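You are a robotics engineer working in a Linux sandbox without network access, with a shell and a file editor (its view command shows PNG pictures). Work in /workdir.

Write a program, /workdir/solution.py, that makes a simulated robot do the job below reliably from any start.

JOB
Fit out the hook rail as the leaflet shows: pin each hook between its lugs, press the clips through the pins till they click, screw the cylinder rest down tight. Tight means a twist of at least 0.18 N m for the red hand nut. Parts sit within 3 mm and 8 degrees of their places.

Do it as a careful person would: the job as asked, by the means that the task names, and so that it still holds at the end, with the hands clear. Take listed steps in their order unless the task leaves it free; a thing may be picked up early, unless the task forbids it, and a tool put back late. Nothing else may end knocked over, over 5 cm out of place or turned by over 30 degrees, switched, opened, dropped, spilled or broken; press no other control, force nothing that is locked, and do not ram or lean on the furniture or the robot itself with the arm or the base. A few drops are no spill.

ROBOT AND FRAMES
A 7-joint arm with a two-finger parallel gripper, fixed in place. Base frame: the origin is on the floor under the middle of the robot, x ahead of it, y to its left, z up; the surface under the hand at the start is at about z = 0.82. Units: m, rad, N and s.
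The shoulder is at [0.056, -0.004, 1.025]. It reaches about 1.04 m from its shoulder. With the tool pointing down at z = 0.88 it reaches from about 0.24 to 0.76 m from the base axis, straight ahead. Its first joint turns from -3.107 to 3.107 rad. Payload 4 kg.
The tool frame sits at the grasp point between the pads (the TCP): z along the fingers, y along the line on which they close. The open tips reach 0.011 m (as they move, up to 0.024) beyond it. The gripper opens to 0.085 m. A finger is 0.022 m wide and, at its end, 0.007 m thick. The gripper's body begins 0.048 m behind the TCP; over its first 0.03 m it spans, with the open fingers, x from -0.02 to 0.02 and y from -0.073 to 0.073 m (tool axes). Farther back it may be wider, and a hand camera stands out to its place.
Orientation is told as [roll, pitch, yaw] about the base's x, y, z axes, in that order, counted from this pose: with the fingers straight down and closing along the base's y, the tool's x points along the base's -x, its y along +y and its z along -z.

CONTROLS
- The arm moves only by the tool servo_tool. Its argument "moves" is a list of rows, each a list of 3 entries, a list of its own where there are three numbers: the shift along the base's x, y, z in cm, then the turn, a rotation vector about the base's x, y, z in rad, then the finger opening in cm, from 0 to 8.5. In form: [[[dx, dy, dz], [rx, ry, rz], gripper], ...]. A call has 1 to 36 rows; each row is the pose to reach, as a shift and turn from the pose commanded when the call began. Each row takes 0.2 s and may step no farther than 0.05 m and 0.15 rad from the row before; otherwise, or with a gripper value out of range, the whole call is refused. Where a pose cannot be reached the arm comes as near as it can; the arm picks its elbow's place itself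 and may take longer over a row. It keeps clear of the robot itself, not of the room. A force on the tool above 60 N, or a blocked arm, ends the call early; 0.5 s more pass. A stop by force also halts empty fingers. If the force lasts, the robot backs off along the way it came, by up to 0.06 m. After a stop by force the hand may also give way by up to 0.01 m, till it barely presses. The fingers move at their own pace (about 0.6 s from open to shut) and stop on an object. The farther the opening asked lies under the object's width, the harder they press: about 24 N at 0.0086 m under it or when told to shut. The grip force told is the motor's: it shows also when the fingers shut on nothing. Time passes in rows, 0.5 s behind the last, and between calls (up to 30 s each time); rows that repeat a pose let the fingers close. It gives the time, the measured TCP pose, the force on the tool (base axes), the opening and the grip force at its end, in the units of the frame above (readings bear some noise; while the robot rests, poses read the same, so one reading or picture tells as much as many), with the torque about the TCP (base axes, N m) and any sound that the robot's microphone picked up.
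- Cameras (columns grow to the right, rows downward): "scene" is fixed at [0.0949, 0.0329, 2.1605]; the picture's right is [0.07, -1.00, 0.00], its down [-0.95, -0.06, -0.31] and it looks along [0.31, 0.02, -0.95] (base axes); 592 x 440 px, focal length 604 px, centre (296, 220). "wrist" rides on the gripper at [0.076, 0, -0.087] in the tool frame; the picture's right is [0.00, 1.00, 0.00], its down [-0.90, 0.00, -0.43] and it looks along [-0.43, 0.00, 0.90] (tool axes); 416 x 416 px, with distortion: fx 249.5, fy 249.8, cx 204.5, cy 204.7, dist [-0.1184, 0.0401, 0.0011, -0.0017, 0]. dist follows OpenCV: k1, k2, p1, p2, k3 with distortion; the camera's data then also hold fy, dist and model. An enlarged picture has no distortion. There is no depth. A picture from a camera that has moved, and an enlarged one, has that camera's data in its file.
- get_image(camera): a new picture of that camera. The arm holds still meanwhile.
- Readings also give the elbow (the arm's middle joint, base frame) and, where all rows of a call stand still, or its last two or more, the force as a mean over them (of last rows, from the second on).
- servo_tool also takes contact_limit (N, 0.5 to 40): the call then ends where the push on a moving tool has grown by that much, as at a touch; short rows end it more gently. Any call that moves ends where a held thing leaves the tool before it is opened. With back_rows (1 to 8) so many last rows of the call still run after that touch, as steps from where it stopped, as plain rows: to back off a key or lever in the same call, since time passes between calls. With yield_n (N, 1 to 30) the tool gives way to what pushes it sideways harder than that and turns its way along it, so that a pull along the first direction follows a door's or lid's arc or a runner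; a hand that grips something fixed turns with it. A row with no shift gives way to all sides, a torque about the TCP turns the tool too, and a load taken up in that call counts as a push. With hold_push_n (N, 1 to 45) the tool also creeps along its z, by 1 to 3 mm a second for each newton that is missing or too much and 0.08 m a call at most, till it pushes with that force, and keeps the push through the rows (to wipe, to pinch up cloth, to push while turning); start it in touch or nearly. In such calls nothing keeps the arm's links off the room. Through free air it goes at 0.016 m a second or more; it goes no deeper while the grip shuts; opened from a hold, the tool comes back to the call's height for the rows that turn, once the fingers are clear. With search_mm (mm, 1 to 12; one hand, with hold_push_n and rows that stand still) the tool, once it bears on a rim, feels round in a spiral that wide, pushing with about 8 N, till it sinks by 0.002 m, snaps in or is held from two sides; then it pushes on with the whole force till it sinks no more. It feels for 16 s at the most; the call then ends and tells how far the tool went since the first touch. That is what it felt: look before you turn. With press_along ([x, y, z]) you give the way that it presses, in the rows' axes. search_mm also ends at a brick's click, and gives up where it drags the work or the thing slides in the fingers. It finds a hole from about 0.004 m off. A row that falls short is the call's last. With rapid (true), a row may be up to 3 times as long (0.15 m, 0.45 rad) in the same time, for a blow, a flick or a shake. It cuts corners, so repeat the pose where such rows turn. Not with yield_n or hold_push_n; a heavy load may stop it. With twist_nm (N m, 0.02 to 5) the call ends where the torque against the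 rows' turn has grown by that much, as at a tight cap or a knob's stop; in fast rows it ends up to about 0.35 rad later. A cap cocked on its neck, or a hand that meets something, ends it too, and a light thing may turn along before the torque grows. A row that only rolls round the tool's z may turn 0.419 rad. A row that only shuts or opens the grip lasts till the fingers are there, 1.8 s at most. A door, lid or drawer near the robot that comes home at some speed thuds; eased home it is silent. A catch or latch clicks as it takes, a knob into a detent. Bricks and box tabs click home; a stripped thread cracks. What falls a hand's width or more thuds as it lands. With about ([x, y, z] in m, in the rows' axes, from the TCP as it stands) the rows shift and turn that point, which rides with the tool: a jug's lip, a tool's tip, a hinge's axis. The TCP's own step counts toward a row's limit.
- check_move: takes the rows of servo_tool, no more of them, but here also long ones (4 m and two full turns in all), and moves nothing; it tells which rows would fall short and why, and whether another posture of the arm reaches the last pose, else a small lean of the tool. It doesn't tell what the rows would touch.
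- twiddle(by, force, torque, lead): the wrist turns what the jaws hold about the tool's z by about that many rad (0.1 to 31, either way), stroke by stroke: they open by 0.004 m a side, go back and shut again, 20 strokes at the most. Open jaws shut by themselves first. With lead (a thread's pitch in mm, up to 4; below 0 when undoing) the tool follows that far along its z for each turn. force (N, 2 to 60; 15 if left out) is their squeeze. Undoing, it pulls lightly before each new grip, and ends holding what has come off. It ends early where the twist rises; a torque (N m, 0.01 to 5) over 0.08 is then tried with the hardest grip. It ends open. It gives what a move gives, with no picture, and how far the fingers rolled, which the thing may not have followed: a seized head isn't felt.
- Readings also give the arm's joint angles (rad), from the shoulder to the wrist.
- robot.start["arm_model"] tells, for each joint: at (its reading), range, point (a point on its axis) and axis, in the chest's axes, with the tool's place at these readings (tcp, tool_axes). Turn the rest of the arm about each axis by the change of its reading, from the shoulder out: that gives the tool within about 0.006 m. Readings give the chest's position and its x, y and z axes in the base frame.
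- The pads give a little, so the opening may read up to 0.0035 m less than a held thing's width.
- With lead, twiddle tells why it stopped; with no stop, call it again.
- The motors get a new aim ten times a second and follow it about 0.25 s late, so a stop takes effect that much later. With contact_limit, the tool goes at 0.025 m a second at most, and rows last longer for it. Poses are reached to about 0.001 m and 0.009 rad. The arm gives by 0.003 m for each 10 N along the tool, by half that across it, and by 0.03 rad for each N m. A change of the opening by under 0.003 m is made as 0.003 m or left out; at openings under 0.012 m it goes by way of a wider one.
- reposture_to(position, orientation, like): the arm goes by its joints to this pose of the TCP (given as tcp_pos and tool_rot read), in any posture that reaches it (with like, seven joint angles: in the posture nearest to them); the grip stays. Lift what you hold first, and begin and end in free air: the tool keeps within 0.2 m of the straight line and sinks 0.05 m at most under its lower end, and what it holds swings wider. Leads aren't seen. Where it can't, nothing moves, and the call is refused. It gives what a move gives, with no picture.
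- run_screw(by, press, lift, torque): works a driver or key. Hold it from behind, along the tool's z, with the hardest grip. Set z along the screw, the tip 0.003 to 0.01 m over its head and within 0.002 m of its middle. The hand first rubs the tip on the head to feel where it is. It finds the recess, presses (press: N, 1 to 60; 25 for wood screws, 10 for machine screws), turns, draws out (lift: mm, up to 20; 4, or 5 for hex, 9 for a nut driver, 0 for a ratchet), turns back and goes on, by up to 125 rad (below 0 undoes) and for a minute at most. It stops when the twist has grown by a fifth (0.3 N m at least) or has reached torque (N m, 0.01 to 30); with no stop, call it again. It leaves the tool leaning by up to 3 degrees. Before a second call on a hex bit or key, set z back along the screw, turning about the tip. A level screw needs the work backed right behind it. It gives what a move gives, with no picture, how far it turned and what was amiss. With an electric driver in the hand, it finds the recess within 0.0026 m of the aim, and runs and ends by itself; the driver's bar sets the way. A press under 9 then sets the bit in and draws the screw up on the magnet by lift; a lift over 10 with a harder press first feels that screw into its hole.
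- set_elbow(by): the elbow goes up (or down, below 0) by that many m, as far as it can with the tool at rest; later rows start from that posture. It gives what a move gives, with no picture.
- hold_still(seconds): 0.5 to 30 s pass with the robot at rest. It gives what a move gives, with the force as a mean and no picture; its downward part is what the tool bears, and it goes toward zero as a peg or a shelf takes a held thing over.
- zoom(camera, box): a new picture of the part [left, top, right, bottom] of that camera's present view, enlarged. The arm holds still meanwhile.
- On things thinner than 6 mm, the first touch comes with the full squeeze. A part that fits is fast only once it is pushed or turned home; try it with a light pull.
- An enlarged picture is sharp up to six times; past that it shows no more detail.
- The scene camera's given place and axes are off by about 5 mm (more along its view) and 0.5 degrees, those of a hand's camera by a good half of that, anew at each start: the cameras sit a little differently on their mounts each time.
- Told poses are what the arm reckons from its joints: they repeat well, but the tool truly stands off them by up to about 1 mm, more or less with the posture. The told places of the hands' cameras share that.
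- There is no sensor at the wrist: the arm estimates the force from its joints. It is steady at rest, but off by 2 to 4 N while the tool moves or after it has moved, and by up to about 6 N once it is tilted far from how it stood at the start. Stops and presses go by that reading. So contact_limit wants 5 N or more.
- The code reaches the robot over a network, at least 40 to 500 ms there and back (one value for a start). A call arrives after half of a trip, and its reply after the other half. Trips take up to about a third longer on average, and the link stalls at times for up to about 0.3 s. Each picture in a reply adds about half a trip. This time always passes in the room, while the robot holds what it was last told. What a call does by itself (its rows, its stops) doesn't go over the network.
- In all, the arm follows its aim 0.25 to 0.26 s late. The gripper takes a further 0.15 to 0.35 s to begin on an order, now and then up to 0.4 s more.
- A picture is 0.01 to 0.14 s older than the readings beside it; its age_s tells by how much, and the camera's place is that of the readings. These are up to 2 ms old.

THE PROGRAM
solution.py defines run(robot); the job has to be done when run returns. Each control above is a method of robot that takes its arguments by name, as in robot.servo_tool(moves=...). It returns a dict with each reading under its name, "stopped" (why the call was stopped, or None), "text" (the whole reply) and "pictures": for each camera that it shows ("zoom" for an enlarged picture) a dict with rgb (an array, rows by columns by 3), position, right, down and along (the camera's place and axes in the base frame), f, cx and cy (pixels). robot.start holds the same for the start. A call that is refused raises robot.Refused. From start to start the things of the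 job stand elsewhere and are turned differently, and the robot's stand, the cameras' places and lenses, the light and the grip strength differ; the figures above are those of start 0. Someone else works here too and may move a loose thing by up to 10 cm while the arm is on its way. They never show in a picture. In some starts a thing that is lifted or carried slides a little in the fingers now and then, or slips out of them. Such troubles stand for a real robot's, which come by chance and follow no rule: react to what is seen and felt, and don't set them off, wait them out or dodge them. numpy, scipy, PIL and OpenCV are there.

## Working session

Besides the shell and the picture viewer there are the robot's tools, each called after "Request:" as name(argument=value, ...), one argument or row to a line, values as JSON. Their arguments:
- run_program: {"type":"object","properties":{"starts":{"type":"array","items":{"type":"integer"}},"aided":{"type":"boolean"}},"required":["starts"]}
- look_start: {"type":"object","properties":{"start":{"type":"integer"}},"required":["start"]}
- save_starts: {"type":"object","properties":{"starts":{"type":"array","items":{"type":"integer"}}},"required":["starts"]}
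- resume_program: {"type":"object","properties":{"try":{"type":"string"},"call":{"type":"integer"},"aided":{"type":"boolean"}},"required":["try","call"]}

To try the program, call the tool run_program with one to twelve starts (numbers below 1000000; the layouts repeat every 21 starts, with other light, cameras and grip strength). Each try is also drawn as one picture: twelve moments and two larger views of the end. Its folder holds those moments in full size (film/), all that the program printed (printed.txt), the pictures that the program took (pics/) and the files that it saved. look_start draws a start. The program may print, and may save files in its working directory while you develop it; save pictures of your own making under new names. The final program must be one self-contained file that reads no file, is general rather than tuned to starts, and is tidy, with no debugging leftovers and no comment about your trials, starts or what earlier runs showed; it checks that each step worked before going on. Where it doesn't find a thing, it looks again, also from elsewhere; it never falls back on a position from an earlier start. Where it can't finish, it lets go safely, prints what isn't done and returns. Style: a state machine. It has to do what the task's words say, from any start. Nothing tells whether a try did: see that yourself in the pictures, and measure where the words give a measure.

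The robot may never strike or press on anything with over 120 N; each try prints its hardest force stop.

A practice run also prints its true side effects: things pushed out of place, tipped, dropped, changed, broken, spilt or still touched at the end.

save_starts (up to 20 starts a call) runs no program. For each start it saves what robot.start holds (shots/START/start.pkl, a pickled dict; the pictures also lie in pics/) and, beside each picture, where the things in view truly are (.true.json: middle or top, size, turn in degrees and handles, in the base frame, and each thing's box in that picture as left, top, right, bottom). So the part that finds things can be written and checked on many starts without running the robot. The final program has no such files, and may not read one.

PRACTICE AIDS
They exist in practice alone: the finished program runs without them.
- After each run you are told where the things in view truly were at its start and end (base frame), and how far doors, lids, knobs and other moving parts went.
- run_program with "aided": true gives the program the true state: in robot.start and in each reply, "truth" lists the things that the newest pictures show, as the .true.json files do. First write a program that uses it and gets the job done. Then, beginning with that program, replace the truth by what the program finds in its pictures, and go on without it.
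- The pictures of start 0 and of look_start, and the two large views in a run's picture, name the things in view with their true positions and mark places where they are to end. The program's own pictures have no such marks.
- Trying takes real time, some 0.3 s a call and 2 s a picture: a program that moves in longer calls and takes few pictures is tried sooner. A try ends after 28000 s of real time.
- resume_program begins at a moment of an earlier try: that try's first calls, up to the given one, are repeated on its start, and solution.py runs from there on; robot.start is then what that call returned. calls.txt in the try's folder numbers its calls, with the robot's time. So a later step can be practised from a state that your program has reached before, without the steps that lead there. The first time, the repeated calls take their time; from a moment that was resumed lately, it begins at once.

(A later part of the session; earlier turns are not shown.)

```bash
cd /workdir; wc -l dev/*.py; cat dev/mk.sh; cat dev/f_job.py
```

```text
   349 dev/a_core.py
   163 dev/b_models.py
    61 dev/ba.py
    32 dev/ba2.py
    16 dev/ba3.py
   210 dev/c_arm.py
    85 dev/calib.py
   262 dev/d_find.py
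   122 dev/dbg.py
    44 dev/drop.py
    12 dev/e1.py
    32 dev/e2.py
    36 dev/e3.py
   420 dev/e_place.py
   686 dev/f_job.py
    74 dev/lib0.py
    25 dev/tools.py
    14 dev/x1.py
    19 dev/x2.py
    14 dev/x3.py
  2676 total
#!/bin/sh
cd /workdir; cat dev/a_core.py dev/b_models.py dev/c_arm.py dev/d_find.py dev/e_place.py $(ls dev/f_job.py 2>/dev/null) "$@" > solution.py; python3 -c "import ast;ast.parse(open('solution.py').read())"


# ---------------------------------------------------------------- ways to take a part and to set it down

STEEPEST = 62 * DEG
REGRASP = 10


class Grasp:
    """The tool's pose in a part's frame, with the pads on both sides of a point (mm, degrees).

    Without spin the pads close along y and the camera is toward -x; a lean below zero tips the hand toward
    its camera. side shifts the pads toward the camera, and depth is how far their tips pass the point.
    A depth below zero makes it a pinch: the tips press on what the part lies on, so as not to ride over it.
    """

    def __init__(self, point, width, cost, spin=0, roll=0, lean=0, side=0, depth=8):
        R = Rotation.from_euler("ZXY", (spin, roll, lean), degrees=True).as_rotvec()
        self.tool = mm(*point) @ turn(R) @ DOWN @ mm(side, 0, depth - reach_of_tips(width))
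        self.point, self.width, self.cost, self.pinch = np.array(point) * MM, width, cost, depth < 0

    @lru_cache(maxsize=None)
    def fits(self, shape):
        """Whether the hand, a little open, comes to this grasp without meeting the rest of the part."""
        part = Obstacles([Thing("", shape, pose=np.eye(4))], -np.inf)
        return all(part.clearance(hand_shape(round(self.width + 7)), self.tool @ mm(z=-back)) > 0 for back in (0, 15, 30))


def grasps_all_round(point, width, depths, spin=0, roll=0, cost=3, leans=range(0, 360, 15)):
    """Grasps from all sides across one line, also with the corners of the pads, for a part that has fallen anyhow."""
    return [Grasp(point, width, cost + (max(depths) - depth) / 2 + abs(side) / 5, spin + flip, -roll if flip else roll, lean,
                  side * (11 - min(depth, 6)), depth)
            for flip, lean, side, depth in product((0, 180), leans, (0, -1, 1), depths)]


def hook_grasps(point, depths, flats, edges):
    """By its faces from above; a fallen hook also by its eye, by the flats of its strap, or across its edges."""
    grasps = [Grasp(point, 12, 0.7 * (spin > 0) + abs(lean) / 40 + (depth < max(depths)), spin, lean=lean, depth=depth)
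              for spin, lean, depth in product((-90, 90), (0, -12, 12, -25, 25, -40, 40), depths)]
    for spot in ((0, 0, 4), *edges):
        grasps += grasps_all_round(spot, 12, (8, 4), 90)
    for spot, width, roll in [((0, 0, 0), 26, 0), ((0, -6, 0), 26, 90), *flats]:
        grasps += grasps_all_round(spot, width, (4.4, 3), 0, roll)
    return grasps


def pin_grasps():
    """By the head, to push it in; by the shank or by its ends, to lay it down the right way up."""
    grasps = [Grasp((-HEAD_LENGTH / 2, 0, 0), 2 * HEAD_RADIUS, 0.6 * (way < 0) + abs(side - 8) / 10 + (6 - depth) / 2,
                    90 - 90 * way, roll * way, lean * way, side * way, depth)
              for roll, way, lean, side, depth in product((0, -5, 5, -10, 10, -14, 14, -20, 20, -30, 30), (1, -1),
                                                          (0, -3, -6, -12, -20, -30), (8, 10, 3), (6, 4.5, 3, 2))]
    slants = [(0, 3.5), *product((-35, -15, 15, 35, 45, 55, 75), (3.2, 4.5))]
    for x, roll, way, (lean, depth) in product((19, 32), range(0, 360, 15), (1, -1), slants):
        grasps.append(Grasp((x, 0, 0), 2 * SHANK_RADIUS, 5.2 - depth / 2 + (x > 19), 90 - 90 * way, roll * way, lean * way,
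                            np.sign(lean) * (11 - depth) * way, depth))
    for roll in range(0, 360, 30):
        grasps += [Grasp((16.4, 0, 0), HEAD_LENGTH + PIN_LENGTH, 5, spin, 0, roll, depth=3) for spin in (-90, 90)]
    return grasps


def clip_grasps():
    """The pads reach well down the straight leg, which keeps the clip upright while it is pressed.

    A fallen clip is also taken across its loop from any side, by its faces, or with a pinch where it lies flat.
    """
    loop, legs = ((0, 9.45, 37.8), 21.3), ((0, 3.9, 3), 10.2)
    grasps = [Grasp(*loop, 0.7 * (way > 0) + abs(lean - 10) / 25 + (15 - depth) / 2, 90 - 90 * way, 0, lean * way, -side * way, depth)
              for way, lean, (depth, side) in product((1, -1), (10, 7, 15, 22, 30, 40), ((15, 8), (13, 8), (11, 7), (8, 3)))]
    grasps += grasps_all_round(*loop, (7, 5, 3.5), cost=5) + grasps_all_round(*legs, (5,), cost=7)
    grasps += grasps_all_round(loop[0], 2.4, (9, 6, 2), 90, cost=5)
    for y, z in ((4, 18), (4, 4), (18, 38), (9, 46), (0, 34)):
        grasps += grasps_all_round((0, y, z), 2.4, (2.5,), 90, cost=8)
    pinches = [(((0, y, 24), 48.2), 90, 6 + abs(y - 6) / 8) for y in (6, 2, 10)]
    pinches += [(((0, 9.45, z), 21.3), 0, cost) for z, cost in ((31, 7), (37.8, 9), (44, 10))]
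    return grasps + [Grasp(*spot, cost, spin, -roll if spin else roll, lean, depth=-0.8)
                     for (spot, roll, cost), spin, lean in product(pinches, (0, 180), (90, -90))]


def rest_grasps():
    """By the band from above; a fallen rest also by the band from any side, or by its plate."""
    spots = {a: apply(shift(y=-182.4) @ turn(Z * a * DEG), (0, 148.5, 12)) for a in (0, -9.5, 9.5, -17, 17)}
    grasps = [Grasp(spot, 3.2, abs(a) / 12 + abs(lean) / 30, a + spin, lean=lean, depth=depth) for a, spot in spots.items()
              for spin, (lean, depth) in product((0, 180), ((0, 6.5), (-15, 3.5), (15, 3.5), (-30, 2), (30, 2)))]
    for a in (-9.5, 9.5, -17, 17):
        grasps += grasps_all_round(spots[a] - 4 * Z, 3.2, (4,), a, cost=4)
    for y in (0, -18):
        grasps += grasps_all_round((0, y, 2), 30, (4, 0.8), 90, cost=4)
    return grasps + grasps_all_round((0, 0, 2), REST_THICKNESS, (8,), 0, 90, 4)


def nut_grasps():
    """Between the lobes or across two of them, and from any side, since the nut may have fallen over."""
    grasps = grasps_all_round((0, 0, 10), NUT_HEIGHT, (5,), 0, 90, 5)
    for spin in range(0, 360, 30):
        width, cost = (30.3, 0.5) if spin % 60 else (26.5, 0)
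        grasps += [Grasp((0, 0, 14), width, cost + abs(lean) / 30 + (11 - depth) / 5, spin, 0, lean, depth=depth)
                   for lean, depth in product((0, -8, 8, -15, 15, -22, 22), (11, 8, 5.5))]
        grasps += grasps_all_round((0, 0, 13.5), width, (7, 4), spin, cost=cost + 2) if spin < 180 else []
    return grasps


class Goal:
    """A pose for a part, reached along `way` over the last `run` mm; the hand may slant by `slant` at most.

    Its seat costs nothing; any other place costs the more, the more regrasps are still to come. leads_on tells
    whether the part can be taken on from there to a cheaper goal (None while that is not known).
    """

    def __init__(self, pose, run, way=-Z, cost=0.0, slant=STEEPEST, leads_on=None):
        self.pose, self.run, self.way, self.cost, self.slant = pose, run * MM, way, cost, slant
        self.final, self.snug = cost == 0, cost < REGRASP
        self.leads_on = self.snug or leads_on

    def short(self, pose):
        """How far a pose lies before the goal, along the way."""
        return (self.pose[:3, 3] - pose[:3, 3]) @ self.way

    def before(self, distance):
        return shift(*(-distance * self.way)) @ self.pose


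class Step:
    """A step of the leaflet: a part, its seat on the rail, and the point of the part that goes in first.

    The part is pushed in with `push` N, and is in once it is less than `slack` mm from its seat.
    """

    def __init__(self, part, seat, run, grasps, push, slack, lead=(0, 0, 0), way=-Z):
        self.part, self.seat, self.run, self.way = part, seat, run, way
        self.grasps, self.push, self.slack, self.lead = grasps, push, slack * MM, np.array(lead) * MM
        self.attempts, self.fast = 0, False


def slant_of(T):
    return angle_between(T[:3, 2], -Z)


# ---------------------------------------------------------------- the job

BACK_OFF = 40
TIGHT = 0.3
PATIENCE = 24


class Job(Workplace):
    """The state machine. Each state is a method that returns the next one, or raises Trouble."""

    def __init__(self, robot):
        super().__init__(robot)
        hooks = [hook_grasps((0, -8, 68), (27, 18), [((0, -13, 52), 35.9, 0), ((0, 3, 28), 4, 0)], [(0, 3, 35), (0, -13, 72)]),
                 hook_grasps((0, -5, 37), (21, 11), [((0, -26, 55), 4, 0), ((0, -11, 38), 4, 90)], [(0, -8, 37), (0, -26, 54)])]
        pins, clips, self.steps = pin_grasps(), clip_grasps(), []
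        for k, side in enumerate((-1, 1)):
            pin = mm(side * (LUG_CENTRE + LUG_OUTER + 0.5), 0, PIN_LEVEL - 0.3) @ turn(Z * np.pi * k)
            self.steps += [Step(self.hooks[k], mm(side * LUG_CENTRE, -0.7, PIN_LEVEL), 32, hooks[k], 5, 5, (0, 0, -13)),
                           Step(self.pins[k], pin, PIN_LENGTH + 4, pins, 10, 3, (PIN_LENGTH, 0, 0), X),
                           Step(self.clips[k], pin @ mm(CROSS_HOLE, 0, -12), 22, clips, 5, 3)]
        self.steps += [Step(self.rest, mm(z=RAIL_TOP), 21, rest_grasps(), 5, 3),
                       Step(self.nut, mm(z=RAIL_TOP + REST_THICKNESS), 18, nut_grasps(), 5, 10)]
        self.step = self.grasp = self.goal = self.back = None
        self.goals, self.gap, self.daring, self.straight_on = [], 85, 0.0, False
        self.setbacks, self.surveyed = 0, False

    @property
    def part(self):
        return self.step.part

    def run(self):
        state = self.survey
        while state:
            try:
                state = state()
            except Trouble as trouble:
                print(f"Trouble: {trouble}.")
                self.setbacks += 1
                if self.step:
                    self.step.attempts += 1
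                spent = self.setbacks > 12 or self.step and self.step.attempts > PATIENCE + 6
                state = None if state == self.finish else self.finish if spent else self.recover
        undone = [step.part.name for step in self.steps if not step.part.fitted]
        print(f"Not done: {', '.join(undone)}." if undone else "The hook rail is fitted out.")

    # ------------------------------------------------------------ planning

    def seat(self, step):
        """Where the part of a step belongs; a clip belongs in its pin as that really lies."""
        seat = self.rail.pose @ step.seat
        if step.part in self.clips:
            seat[:2, 3] = apply(self.pins[self.clips.index(step.part)].pose, np.array([CROSS_HOLE, 0, 3]) * MM)[:2]
        return Goal(seat, step.run, seat[:3, :3] @ step.way)

    def engaged(self):
        """Whether the part is on its way into its seat, so that it can only go on or back."""
        seat, pose = self.seat(self.step), self.part.pose
        short = seat.short(pose)
        return (self.part in [*self.pins, *self.clips, self.nut] and short < seat.run - 5 * MM
                and np.linalg.norm(apply(pose, self.step.lead) - apply(seat.before(short), self.step.lead)) < 3.5 * MM
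                and angle_between(pose[:3, :3] @ self.step.way, seat.way) < 15 * DEG)

    def seated(self, step):
        miss = offset(self.seat(step).pose, step.part.pose)
        turned = angle_between(step.part.pose[:3, 2], Z) if step.part is self.nut else np.linalg.norm(miss[3:])
        return np.linalg.norm(miss[:3]) < 2.2 * MM and turned < 6.5 * DEG

    def free_spot(self):
        """A place on the table before the rail that has room round it and is easy to reach."""
        obstacles = Obstacles(self.around(self.part))
        spots = [placed(*(self.rail.pose @ mm(x, y))[:2, 3], TABLE, 0) for x in range(-280, 281, 40) for y in (-110, -150, -190)]
        return max(spots, key=lambda T: obstacles.clearance(NUT, T, 0, 0.11) - abs(np.linalg.norm(T[:2, 3]) - 0.5) / 2
                   - np.linalg.norm(T[:3, 3] - self.part.centre) / 20)

    def ledges(self):
        """Poses in which a clip lies flat on the base of a block, its loop out over the edge for the pads to get round."""
        obstacles, poses = Obstacles(self.around(self.part)), []
        for block in self.around(*self.loose[2:], self.rail, self.leaflet):
            half = block.shape.halves[0] / MM
            for quarter, share, pitch in product(range(4), (-0.75, -0.35, 0, 0.35, 0.75), (90, -90)):
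                edge = turn(Z * quarter * np.pi / 2) @ mm(half[quarter % 2], share * half[1 - quarter % 2], 2 * half[2] + 3.2)
                poses.append(block.pose @ edge @ mm(7.5) @ turn(Z * (90 - pitch) * DEG) @ turn(Y * pitch * DEG) @ mm(0, -7, -37.8))
        return [T for T in poses if obstacles.clearance(CLIP, T) > 1.9 * MM]

    def list_goals(self):
        """Where the part may go next, cheapest first: its seat, or another place from which it is taken anew.

        A clip that is held by its faces can be let go aslant, to fall flat. Failing all else, a part that lies
        in a tight place is brought into the open.
        """
        part, seat, run, spot = self.part, self.seat(self.step), self.step.run, self.free_spot()

        def on_table(lie, regrasps, leads_on=None, height=1.5):
            lie = shift(*-apply(lie, part.shape.model.centre)[:2], height * MM - lowest(part.shape, lie)) @ lie
            return [Goal(spot @ turn(Z * a * DEG) @ lie, 10, cost=REGRASP * regrasps, leads_on=leads_on) for a in range(0, 360, 30)]

        goals = [seat]
        if part is self.nut:
            goals = [Goal(seat.pose @ turn(Z * a * DEG), run, slant=6 * DEG) for a in range(0, 360, 15)]
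        elif part in self.pins and not self.engaged():
            goals.append(Goal(seat.before(18 * MM), run - 18, seat.way, REGRASP / 2))
        elif part in self.clips and not self.engaged():
            goals += [Goal(seat.pose @ turn(Z * a * DEG), run, seat.way, REGRASP / 2) for a in (-20, 20, 160, 180, 200)]
            goals += [Goal(T, 10, cost=REGRASP + 3 * np.linalg.norm(T[:3, 3] - part.centre)) for T in self.ledges()]
            for tilt, roll in product((25, -25), range(0, 360, 45)):
                goals += on_table(turn(Y * tilt * DEG) @ turn(X * roll * DEG), 3, leads_on=True, height=5)
        for regrasps, lies in enumerate([*part.rests, [part.pose]], 1):
            goals += [goal for lie in lies for goal in on_table(lie, regrasps)]
        obstacles = Obstacles(self.around(part))
        if (obstacles.clearance(part.shape, part.pose, 0, 0.07) < obstacles.clearance(NUT, spot, 0, 0.07) - 25 * MM
                or abs(np.linalg.norm(part.centre[:2]) - 0.5) > 0.15):
            goals += on_table(part.pose, len(part.rests) + 2, leads_on=True)
        return sorted(goals, key=lambda goal: goal.cost)

    def obstacles(self, level=TABLE):
        """What the hand must keep clear of at a part that seems to lie on some level."""
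< truncated lines 279-408 >
...nd in a widening spiral, with a growing push along the way."""
        side = unit(np.cross(way, self.pose[:3, 1]))
        turns = np.arange(24)[:, None]
        steps = way * np.minimum(1 + 0.7 * turns, 6) + np.minimum(0.5 + 0.15 * turns, 2) * (
            side * np.cos(0.8 * turns) + np.cross(way, side) * np.sin(0.8 * turns))
        self.ease()
        self.glide([mm(*step) @ self.pose for step in [*steps, way * 6]])

    def slide_in(self):
        """Pushes the part along the way of its goal, feeling past rims; tells how far before the goal it stopped."""
        goal, step = self.goal, self.step
        beyond = 0 if goal.way[2] > -0.5 and not goal.final else 6 if self.part in [*self.pins, *self.hooks] and goal.final else 3.5
        for tries_left in (2, 1, 0):
            distance = goal.short(self.pose @ self.hold) + beyond * MM
            self.creep(shift(*(goal.way * distance)) @ self.pose, step.push if goal.snug else 5)
            short = goal.short(self.pose @ self.hold)
            if short < step.slack or not (tries_left and goal.snug) or self.part in self.clips:
                break
            self.feel_round(goal.way)
            if goal.short(self.pose @ self.hold) > short - 1 * MM:
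                break
        return short

    def see_hold(self):
        """Measures how the part sits in the fingers; it may have slid down, swung or rolled between the pads."""
        model, pads = self.part.shape.model, shift(*apply(self.hold, self.grasp.point))
        view = self.view(apply(self.pose @ self.hold, model.centre), model.radius + 16 * MM)
        others = self.solids(self.pose[:3, 3], self.part)
        down = pads @ turn(Y * np.arctan2(-view.tool[2, 0], -view.tool[2, 2]))
        if self.part in self.clips and self.grasp.width < 3:    # seen edge on, it shows only its sideways errors
            moves = [(np.eye(4), spread(0.2, 0.7, 0.2, 2, 0.3, 2))]
        else:
            rolls = (0, -14, 14, -28, 28) if self.part in self.clips else (0,)
            moves = [(np.eye(4), spread(0.7, 0.7, 0.7, 2, 2, 1.5))]
            moves += [(mm(z=way) @ turn(Y * swing * DEG) @ turn(X * roll * DEG), spread(1.2, 0.7, 3, 4, 7, 2))
                      for way, swing, roll in product((1, 6, 11, 16, 21), (0, -18, 18), rolls)]
        holds = [(down @ move @ inv(down) @ self.hold, sigma) for move, sigma in moves]
        fits = [Fit([view], model, view.tool @ hold, covariance(sigma, inv(hold) @ down), others, 60) for hold, sigma in holds]
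        fit = max(fits, key=lambda f: (f.quality + 0.04 * (f is fits[0])) * (f.count > 40))
        if fit.quality < SEEN + 0.1:
            raise Trouble(f"the {self.part.name} was not made out in the fingers")
        self.hold = inv(view.tool) @ fit.pose
        return view

    def see_seat(self, view):
        """Allows for the little by which the tool truly stands off its told pose, as the rail in the picture shows."""
        point = self.goal.pose[:3, 3]
        frame, sight = inv(self.rail.pose) @ shift(*point), unit(view.eye - point)
        fit = Fit([view], RAIL.model, self.rail.pose, covariance(spread(0.7, 0.7, 0.7, 0.15, 0.15, 0.15), frame),
                  self.solids(point, self.rail), 30)
        if fit.quality > 0.55:
            miss = (fit.pose @ frame)[:3, 3] - point
            self.hold = inv(self.pose) @ shift(*(sight * (miss @ sight) - miss)) @ self.pose @ self.hold

    def gripping(self):
        return self.opening > max(self.grasp.width - 4.5, self.order + 0.7)

    def choose_goal(self, goals):
        """Takes the best of the goals for the part as it is held; tells whether any would do."""
        self.daring += 0.3
        best = self.best_goal(goals, self.hold, self.grasp.width)
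        self.daring -= 0.3
        if best:
            _, self.goal, self.gap = best
        return bool(best)

    def let_go(self):
        """Opens the fingers a little and draws the hand back."""
        self.ease()
        if self.held:
            self.held.pose, self.held = self.pose @ self.hold, None
        self.back = self.pose @ mm(z=-BACK_OFF)
        self.grip(self.gap)
        self.move(self.back, 8 * MM)
        self.back = None

    def lower(self):
        """Lets go of the part on whatever is below it."""
        self.creep(shift(z=TABLE - self.pose[2, 3]) @ self.pose, 6, 3)
        self.let_go()

    # ------------------------------------------------------------ the states

    def survey(self):
        """Finds the rail, sets the camera right against it, and takes a first look at the loose things."""
        scene, base = View(self.robot.start["pictures"]["scene"]), self.kinematics.shoulder
        middle = self.kinematics.bearing(scene.on_level(scene.size / 2, TABLE))
        self.move(shift(z=max(HIGH - self.pose[2, 3], 0.01)) @ self.pose)
        for bearing in middle + np.array([0, 25, -25, 50, -50]) * DEG:
            spot = np.r_[base[:2] + 0.54 * np.array([np.cos(bearing), np.sin(bearing)]), TABLE]
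            self.reposture(looking_at(spot, bearing, 0, 0.5, 0))
            pads = self.see_pads()
            if self.see_rail(self.view(spot, 1)):
                break
        else:
            raise Trouble("the rail was not found")
        self.measure_rail(pads)
        for x, y, slant in [(0, -70, 0), (-290, -60, 0), (290, -60, 0), (150, -260, 0), (-150, -260, 0),
                            (-90, 0, -40), (90, 0, -40), (150, 100, 0), (-150, 100, 0)]:
            view = self.look_down_on(apply(self.rail.pose, np.array([x, y, 0]) * MM), slant * DEG)
            if view and not slant:
                self.review(view)
            if view:
                self.keep_picture(view)
        near, far = sorted(self.steps[1:5:3], key=lambda step: np.linalg.norm((self.rail.pose @ step.seat)[:2, 3]))
        if self.at_home(near.part) and not self.at_home(far.part):
            near.part.pose, far.part.pose = far.part.pose, near.part.pose
        self.surveyed = True
        return self.choose

    def choose(self):
        """Takes up the first step of the leaflet that is not done."""
        self.step = next((step for step in self.steps if not step.part.fitted), None)
        return self.find if self.step else self.finish

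    def find(self):
        self.locate(self.part, doubt=self.setbacks % 3 == 2)
        if self.part in self.clips and not self.at_home(self.part) and not self.engaged():
            self.measure_blocks()
        return self.judge

    def check(self):
        """Looks at the part where it was let go."""
        return self.judge if self.inspect(self.part) else self.find

    def judge(self):
        self.part.fitted = self.seated(self.step) and (self.step.fast or self.part not in [*self.clips, self.nut])
        if self.part.fitted:
            self.setbacks = 0
            return self.choose
        return self.pick if self.step.attempts < PATIENCE else self.finish

    def pick(self):
        part, seat, engaged = self.part, self.seat(self.step), self.engaged()
        if not self.plan():
            return self.drag
        self.grip(self.gap)
        self.travel(part.pose @ self.grasp.tool @ mm(z=-BACK_OFF))
        if not self.still_there(part):
            raise Trouble(f"the {part.name} is no longer where it was")
        T, self.back = part.pose @ self.grasp.tool, self.pose
        self.aim(T @ mm(z=-BACK_OFF + 5), T[:3, 2], np.zeros(3), 0.55)
        if self.creep(T @ mm(z=-2 * self.grasp.pinch), 8, 3):
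            raise Trouble(f"the fingers met something on their way to the {part.name}")
        if self.grasp.pinch:
            self.grip(self.grasp.width + 5)
            self.creep(mm(z=-5) @ T, 5, 0.7)
            self.glide([mm(z=-6) @ self.pose])
        self.grip(self.grasp.width - 3.5 if self.grasp.pinch else 0)
        if not self.gripping() or self.opening > self.grasp.width + 2.5:
            raise Trouble(f"the fingers did not close on the {part.name} as they should")
        self.held, self.hold, self.back = part, inv(self.pose) @ part.pose, None
        self.step.attempts, self.setbacks = self.step.attempts + 1, 0
        self.ease()
        if self.straight_on:
            return self.tighten if part is self.nut else self.push_on
        for T in [shift(*(seat.short(part.pose) - seat.run) * seat.way) @ self.pose] if engaged else self.way_up():
            if self.creep(T, 15, 4):
                self.let_go()
                raise Trouble(f"the {part.name} is caught on something")
        return self.carry

    def drag(self):
        """Draws a part that cannot be grasped where it lies into the open, under the shut fingertips."""
        if self.engaged():
            raise Trouble(f"there is no way to take the {self.part.name} on")
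        T, move = self.plan_drag()
        self.step.attempts, self.gap = self.step.attempts + 1, 0
        self.grip(0)
        self.travel(mm(z=4) @ T @ mm(z=-BACK_OFF))
        self.back = self.pose
        if self.creep(mm(z=4) @ T, 8, 3) or not self.creep(mm(z=-6) @ T, 6):
            raise Trouble(f"the {self.part.name} was not felt where it should be")
        self.glide([mm(z=-1.5) @ self.pose])
        start = self.pose
        self.creep(shift(*move) @ start, 12, 3)
        self.part.pose = self.pose @ inv(start) @ self.part.pose
        self.ease()
        self.glide([mm(z=8) @ self.pose])
        self.let_go()
        return self.check

    def carry(self):
        """Brings the part before its goal, and makes sure there how it is held."""
        self.see_hold()
        for _ in range(4):
            if not self.choose_goal([g for g in self.goals if not g.snug or self.setbacks < 3]):
                raise Trouble(f"there is no way to set the {self.part.name} down as it is held")
            before = shift(z=8 * MM) @ self.goal.before(self.goal.run)
            self.travel(before @ inv(self.hold))
            view = self.see_hold()
            if np.linalg.norm(offset(before, self.pose @ self.hold) / spread(4, 4, 4, 6, 6, 6)) < 1 and self.choose_goal([self.goal]):
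                if self.goal.snug:
                    self.see_seat(view)
                return self.set_down
        raise Trouble(f"the {self.part.name} keeps shifting in the fingers")

    def push_on(self):
        """Goes on with a part that was left on its way into its seat, and lets go of it where it ends."""
        self.goal = self.goals[0]
        self.creep(self.goal.before(self.goal.run) @ inv(self.hold), 10)
        if self.slide_in() < self.step.slack and self.part in self.clips:
            return self.press
        self.let_go()
        return self.check

    def set_down(self):
        """Lines the part up and slides it along the way into its goal."""
        goal = self.goal
        start, self.back = goal.before(goal.run) @ inv(self.hold), self.pose
        if self.creep(start, 6, 4):
            raise Trouble(f"the {self.part.name} met something before its place")
        self.aim(start, goal.way, apply(self.hold, self.step.lead), 0.3)
        short = self.slide_in()
        if goal.snug and short > self.step.slack:
            self.ease()
            self.creep(start, 25, 3)
            raise Trouble(f"the {self.part.name} stuck {short / MM:.0f} mm before its seat")
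        self.back = None
        if goal.final and self.part is self.nut:
            return self.tighten
        if goal.final and self.part in self.clips and slant_of(self.pose) < 33 * DEG:
            return self.press
        self.let_go()
        return self.check

    def press(self):
        """Presses the clip ever harder until it clicks, or slides too far in the fingers."""
        self.heard, level = "", self.pose[2, 3]
        for _ in range(12):
            depth = np.clip((11 - self.force[2]) * 0.8, 2, 8)
            stopped = self.follow(between(self.pose, mm(z=-depth) @ self.pose, 2 * MM))
            if stopped or self.heard or level - self.pose[2, 3] > 5 * MM or self.force[2] > 22:
                break
        self.step.fast = "snap" in self.heard or "click" in self.heard
        self.let_go()
        return self.check

    def tighten(self):
        """Takes the nut high on its knob, and runs it down its thread until the twist says that it is tight."""
        self.ease()
        self.nut.pose, self.held = self.pose @ self.hold, None
        self.grip(self.grasp.width + 9)
        start = placed(*self.seat(self.step).pose[:2, 3], self.nut.pose[2, 3] + 8 * MM, twist(self.pose @ DOWN)) @ DOWN
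        self.glide([start @ mm(z=-reach_of_tips(self.grasp.width))])
        level = self.pose[2, 3]
        for _ in range(6):
            stopped = self.call("twiddle", by=12.5, force=20, torque=TIGHT, lead=1.25)
            self.order = self.opening
            if stopped:
                break
        self.nut.pose = shift(z=self.pose[2, 3] - level) @ self.nut.pose
        self.step.fast, self.gap = "torque asked for" in (stopped or ""), 42
        self.let_go()
        return self.check

    def recover(self):
        """Gets the hand free after a trouble, and goes on from what it then holds."""
        dropped = self.held and not self.gripping()
        if dropped:
            self.held.pose, self.held = self.pose @ self.hold, None
            self.part.lose()
        if not self.held and self.order < self.gap:
            self.grip(self.gap)
        if self.back is not None:
            back, self.back = self.back, None
            self.move(back, 8 * MM)
        if self.held:
            return self.carry if self.setbacks < 5 and self.step.attempts < PATIENCE else self.put_aside
        if self.setbacks > 8 or self.step and self.step.attempts >= PATIENCE:
            return self.finish
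        if dropped and np.linalg.norm(self.part.last_seen - self.seat(self.step).pose[:3, 3]) < 0.1:
            return self.look_back
        return self.choose if self.surveyed else self.survey

    def put_aside(self):
        """Lowers the part, just as it is held, on to a free spot of the table, or else on to what is below."""
        level = lowest(self.part.shape, self.pose @ self.hold)
        above = shift(*(self.free_spot()[:3, 3] - [*self.pose[:2, 3], level - 0.04])) @ self.pose
        legs = self.route(above)
        if legs:
            self.travel(above, legs)
        self.lower()
        return self.look_back

    def look_back(self):
        """Makes sure that the part which this one goes into has not been knocked from its place."""
        if self.part not in [*self.hooks, self.rest]:
            before = self.steps[self.steps.index(self.step) - 1]
            before.part.fitted = self.inspect(before.part) and self.seated(before)
        return self.choose

    def finish(self):
        """Puts down what is still held, and takes the hand clear of the work."""
        if self.held:
            self.lower()
        if self.surveyed:
            self.look_down_on(self.rail.pose[:3, 3])
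        return None


def run(robot):
    Job(robot).run()
```

```bash
cd /workdir; sed -n 276,412p dev/f_job.py
```

```text
    def best_goal(self, goals, hold, width, limit=np.inf):
        """The cheapest goal under a limit for a part that is held so: (cost, goal, opening), or None."""
        obstacles, best, tool = self.obstacles(), None, inv(hold)
        for goal in goals:
            if goal.cost >= limit:
                break
            if goal.leads_on is False or slant_of(goal.pose @ tool) > goal.slant + self.daring * 10 * DEG:
                continue
            effort = self.effort(obstacles, goal.pose @ tool, width, goal.before(goal.run) @ tool)
            if effort and goal.cost + effort[0] < limit:
                if goal.leads_on is None:
                    goal.leads_on = bool(self.best_grasp(goal.pose, [g for g in self.goals if g.cost < goal.cost - 4], True))
                if goal.leads_on:
                    limit = goal.cost + effort[0]
                    best = limit, goal, effort[1]
        return best

    def best_grasp(self, pose, goals, any_will_do=False, out=25 * MM * Z):
        """The cheapest grasp that takes the part from a pose to one of the goals: (grasp, opening), or None."""
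        obstacles, best, limit = self.obstacles(lowest(self.part.shape, pose)), None, np.inf
        options = [(slant_of(pose @ grasp.tool), grasp) for grasp in self.step.grasps]
        options = [(grasp.cost + (slant / (40 * DEG)) ** 2, grasp) for slant, grasp in options if slant < STEEPEST]
        for least, grasp in sorted(options, key=lambda option: option[0]):
            if least >= limit or (best and any_will_do):
                break
            T = pose @ grasp.tool
            effort = grasp.fits(self.part.shape) and self.effort(obstacles, T, grasp.width, shift(*out) @ T)
            onward = effort and self.best_goal(goals, inv(grasp.tool), grasp.width, limit - grasp.cost - effort[0])
            if onward:
                best, limit = (grasp, effort[1]), grasp.cost + effort[0] + onward[0]
        return best

    def plan(self):
        """Chooses a grasp, at need with less room to spare; tells whether there is one."""
        part, seat, engaged = self.part, self.seat(self.step), self.engaged()
        short = max(seat.short(part.pose), 0)
        lined_up = part is self.nut or np.linalg.norm(offset(seat.pose, part.pose)[3:]) < 35 * DEG
        for self.daring in (0.0, 0.7):
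            self.goals = self.list_goals()
            if engaged and lined_up:
                onward = [Goal(g.pose, short / MM + 1.5, g.way, slant=g.slant) for g in self.goals if g.final]
                best = self.best_grasp(part.pose, onward, out=0 * Z)
                if best:
                    self.goals, self.straight_on = onward, True
                    self.grasp, self.gap = best
                    return True
            best = self.best_grasp(part.pose, self.goals, out=(short - seat.run) * seat.way if engaged else 25 * MM * Z)
            if best:
                self.straight_on = False
                self.grasp, self.gap = best
                return True
        return False

    def plan_drag(self):
        """A tool pose with the shut fingertips on top of the part, and a shift that draws it into the open.

        Where it is hemmed in, a short nudge has to do, another way each time.
        """
        part, model, hand = self.part, self.part.shape.model, hand_shape(0)
        others, itself = self.obstacles(), Obstacles([part], -np.inf)

        def room(move):
            return others.clearance(part.shape, shift(*move) @ part.pose, 0, 50 * MM)

        def merit(move):
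            return room(move) - np.linalg.norm(move) / 8 - abs(np.linalg.norm((part.centre + move)[:2]) - 0.5) / 3

        moves = [apply(turn(Z * a * DEG), X * distance * MM) for a in range(0, 360, 15) for distance in (25, 45, 70)]
        least = min(room(0 * X), 3 * MM) - 2 * MM
        moves = sorted((m for m in moves if all(room(m * share) > least for share in np.arange(1, 9) / 8)), key=merit)[::-1]
        nudges = [apply(turn(Z * (2.4 * self.step.attempts + a * DEG)), X * 12 * MM) for a in range(0, 360, 45)]
        tops = np.maximum(model.n1 @ part.pose[2, :3], model.n2 @ part.pose[2, :3]) > 0.8
        spots = apply(part.pose, (model.a + model.b)[tops] / 2)
        spots = spots[np.linspace(0, len(spots) - 1, min(len(spots), 16)).astype(int)]
        spots = spots[np.argsort(np.linalg.norm((spots - part.centre)[:, :2], axis=1))]
        for choice, lean, spot, spin in product((moves[:12], nudges), (0, 20, -20, 35, 50, 65), spots, range(0, 360, 20)):
            T = Grasp(spot / MM, 0, 0, spin, 0, lean, 11 * np.sign(lean), 0).tool
            way_in = [mm(z=4) @ T @ mm(z=-back) for back in range(0, BACK_OFF + 1, 10)]
            if (all(self.kinematics.strain(P) < 1 for P in way_in[::4]) and itself.clearance(hand, way_in[0]) > 2 * MM
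                    and all(others.clearance(hand, P) > 1 * MM for P in [T, *way_in])):
                for move in choice:
                    end = shift(*move) @ T
                    way_out = [*between(T, end, 8 * MM), mm(z=8) @ end @ mm(z=-BACK_OFF)]
                    if self.kinematics.strain(way_out[-1]) < 1 and all(others.clearance(hand, P) > 1 * MM for P in way_out):
                        return T, move
        raise Trouble(f"there is no way to take the {part.name}")

    def way_up(self):
        """Tool poses that lift the held part, after drawing it from under the rail if need be."""
        obstacles, low = Obstacles(self.around(self.part.holder)), shift(z=8 * MM) @ self.pose
        least = min(self.room(obstacles, low) - 1 * MM, 3 * MM)
        for distance, a in product((0, 15, 30, 45, 60), np.arange(12) * 30 * DEG):
            aside = mm(distance * np.cos(a), distance * np.sin(a)) @ low
            poses = between(low, aside, 8 * MM) + between(aside, shift(z=0.07) @ aside, 8 * MM)
            if all(self.room(obstacles, T) > least for T in poses) and self.kinematics.strain(aside) < 1:
                return [low, aside, shift(z=18 * MM) @ aside] if distance else [shift(z=18 * MM) @ low]
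        return [shift(z=18 * MM) @ low]

    # ------------------------------------------------------------ small moves and looks

    def creep(self, end, limit, step=1.5):
        """Moves the tool slowly to a pose; tells whether a touch of `limit` N stopped it."""
        stopped = self.follow(between(self.pose, end, step * MM, 0.03), contact_limit=limit)
        if stopped and "as much as was asked" not in stopped:
            raise Trouble(f"the arm stopped ({stopped})")
        return bool(stopped)

    def feel_round(self, way):
        """Leads a part that bears on a rim round in a widening spiral, with a growing push along the way."""
        side = unit(np.cross(way, self.pose[:3, 1]))
        turns = np.arange(24)[:, None]
        steps = way * np.minimum(1 + 0.7 * turns, 6) + np.minimum(0.5 + 0.15 * turns, 2) * (
            side * np.cos(0.8 * turns) + np.cross(way, side) * np.sin(0.8 * turns))
        self.ease()
        self.glide([mm(*step) @ self.pose for step in [*steps, way * 6]])

    def slide_in(self):
        """Pushes the part along the way of its goal, feeling past rims; tells how far before the goal it stopped."""
        goal, step = self.goal, self.step
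        beyond = 0 if goal.way[2] > -0.5 and not goal.final else 6 if self.part in [*self.pins, *self.hooks] and goal.final else 3.5
        for tries_left in (2, 1, 0):
            distance = goal.short(self.pose @ self.hold) + beyond * MM
            self.creep(shift(*(goal.way * distance)) @ self.pose, step.push if goal.snug else 5)
            short = goal.short(self.pose @ self.hold)
            if short < step.slack or not (tries_left and goal.snug) or self.part in self.clips:
                break
            self.feel_round(goal.way)
            if goal.short(self.pose @ self.hold) > short - 1 * MM:
                break
        return short

    def see_hold(self):
        """Measures how the part sits in the fingers; it may have slid down, swung or rolled between the pads."""
        model, pads = self.part.shape.model, shift(*apply(self.hold, self.grasp.point))
        view = self.view(apply(self.pose @ self.hold, model.centre), model.radius + 16 * MM)
        others = self.solids(self.pose[:3, 3], self.part)
        down = pads @ turn(Y * np.arctan2(-view.tool[2, 0], -view.tool[2, 2]))
```

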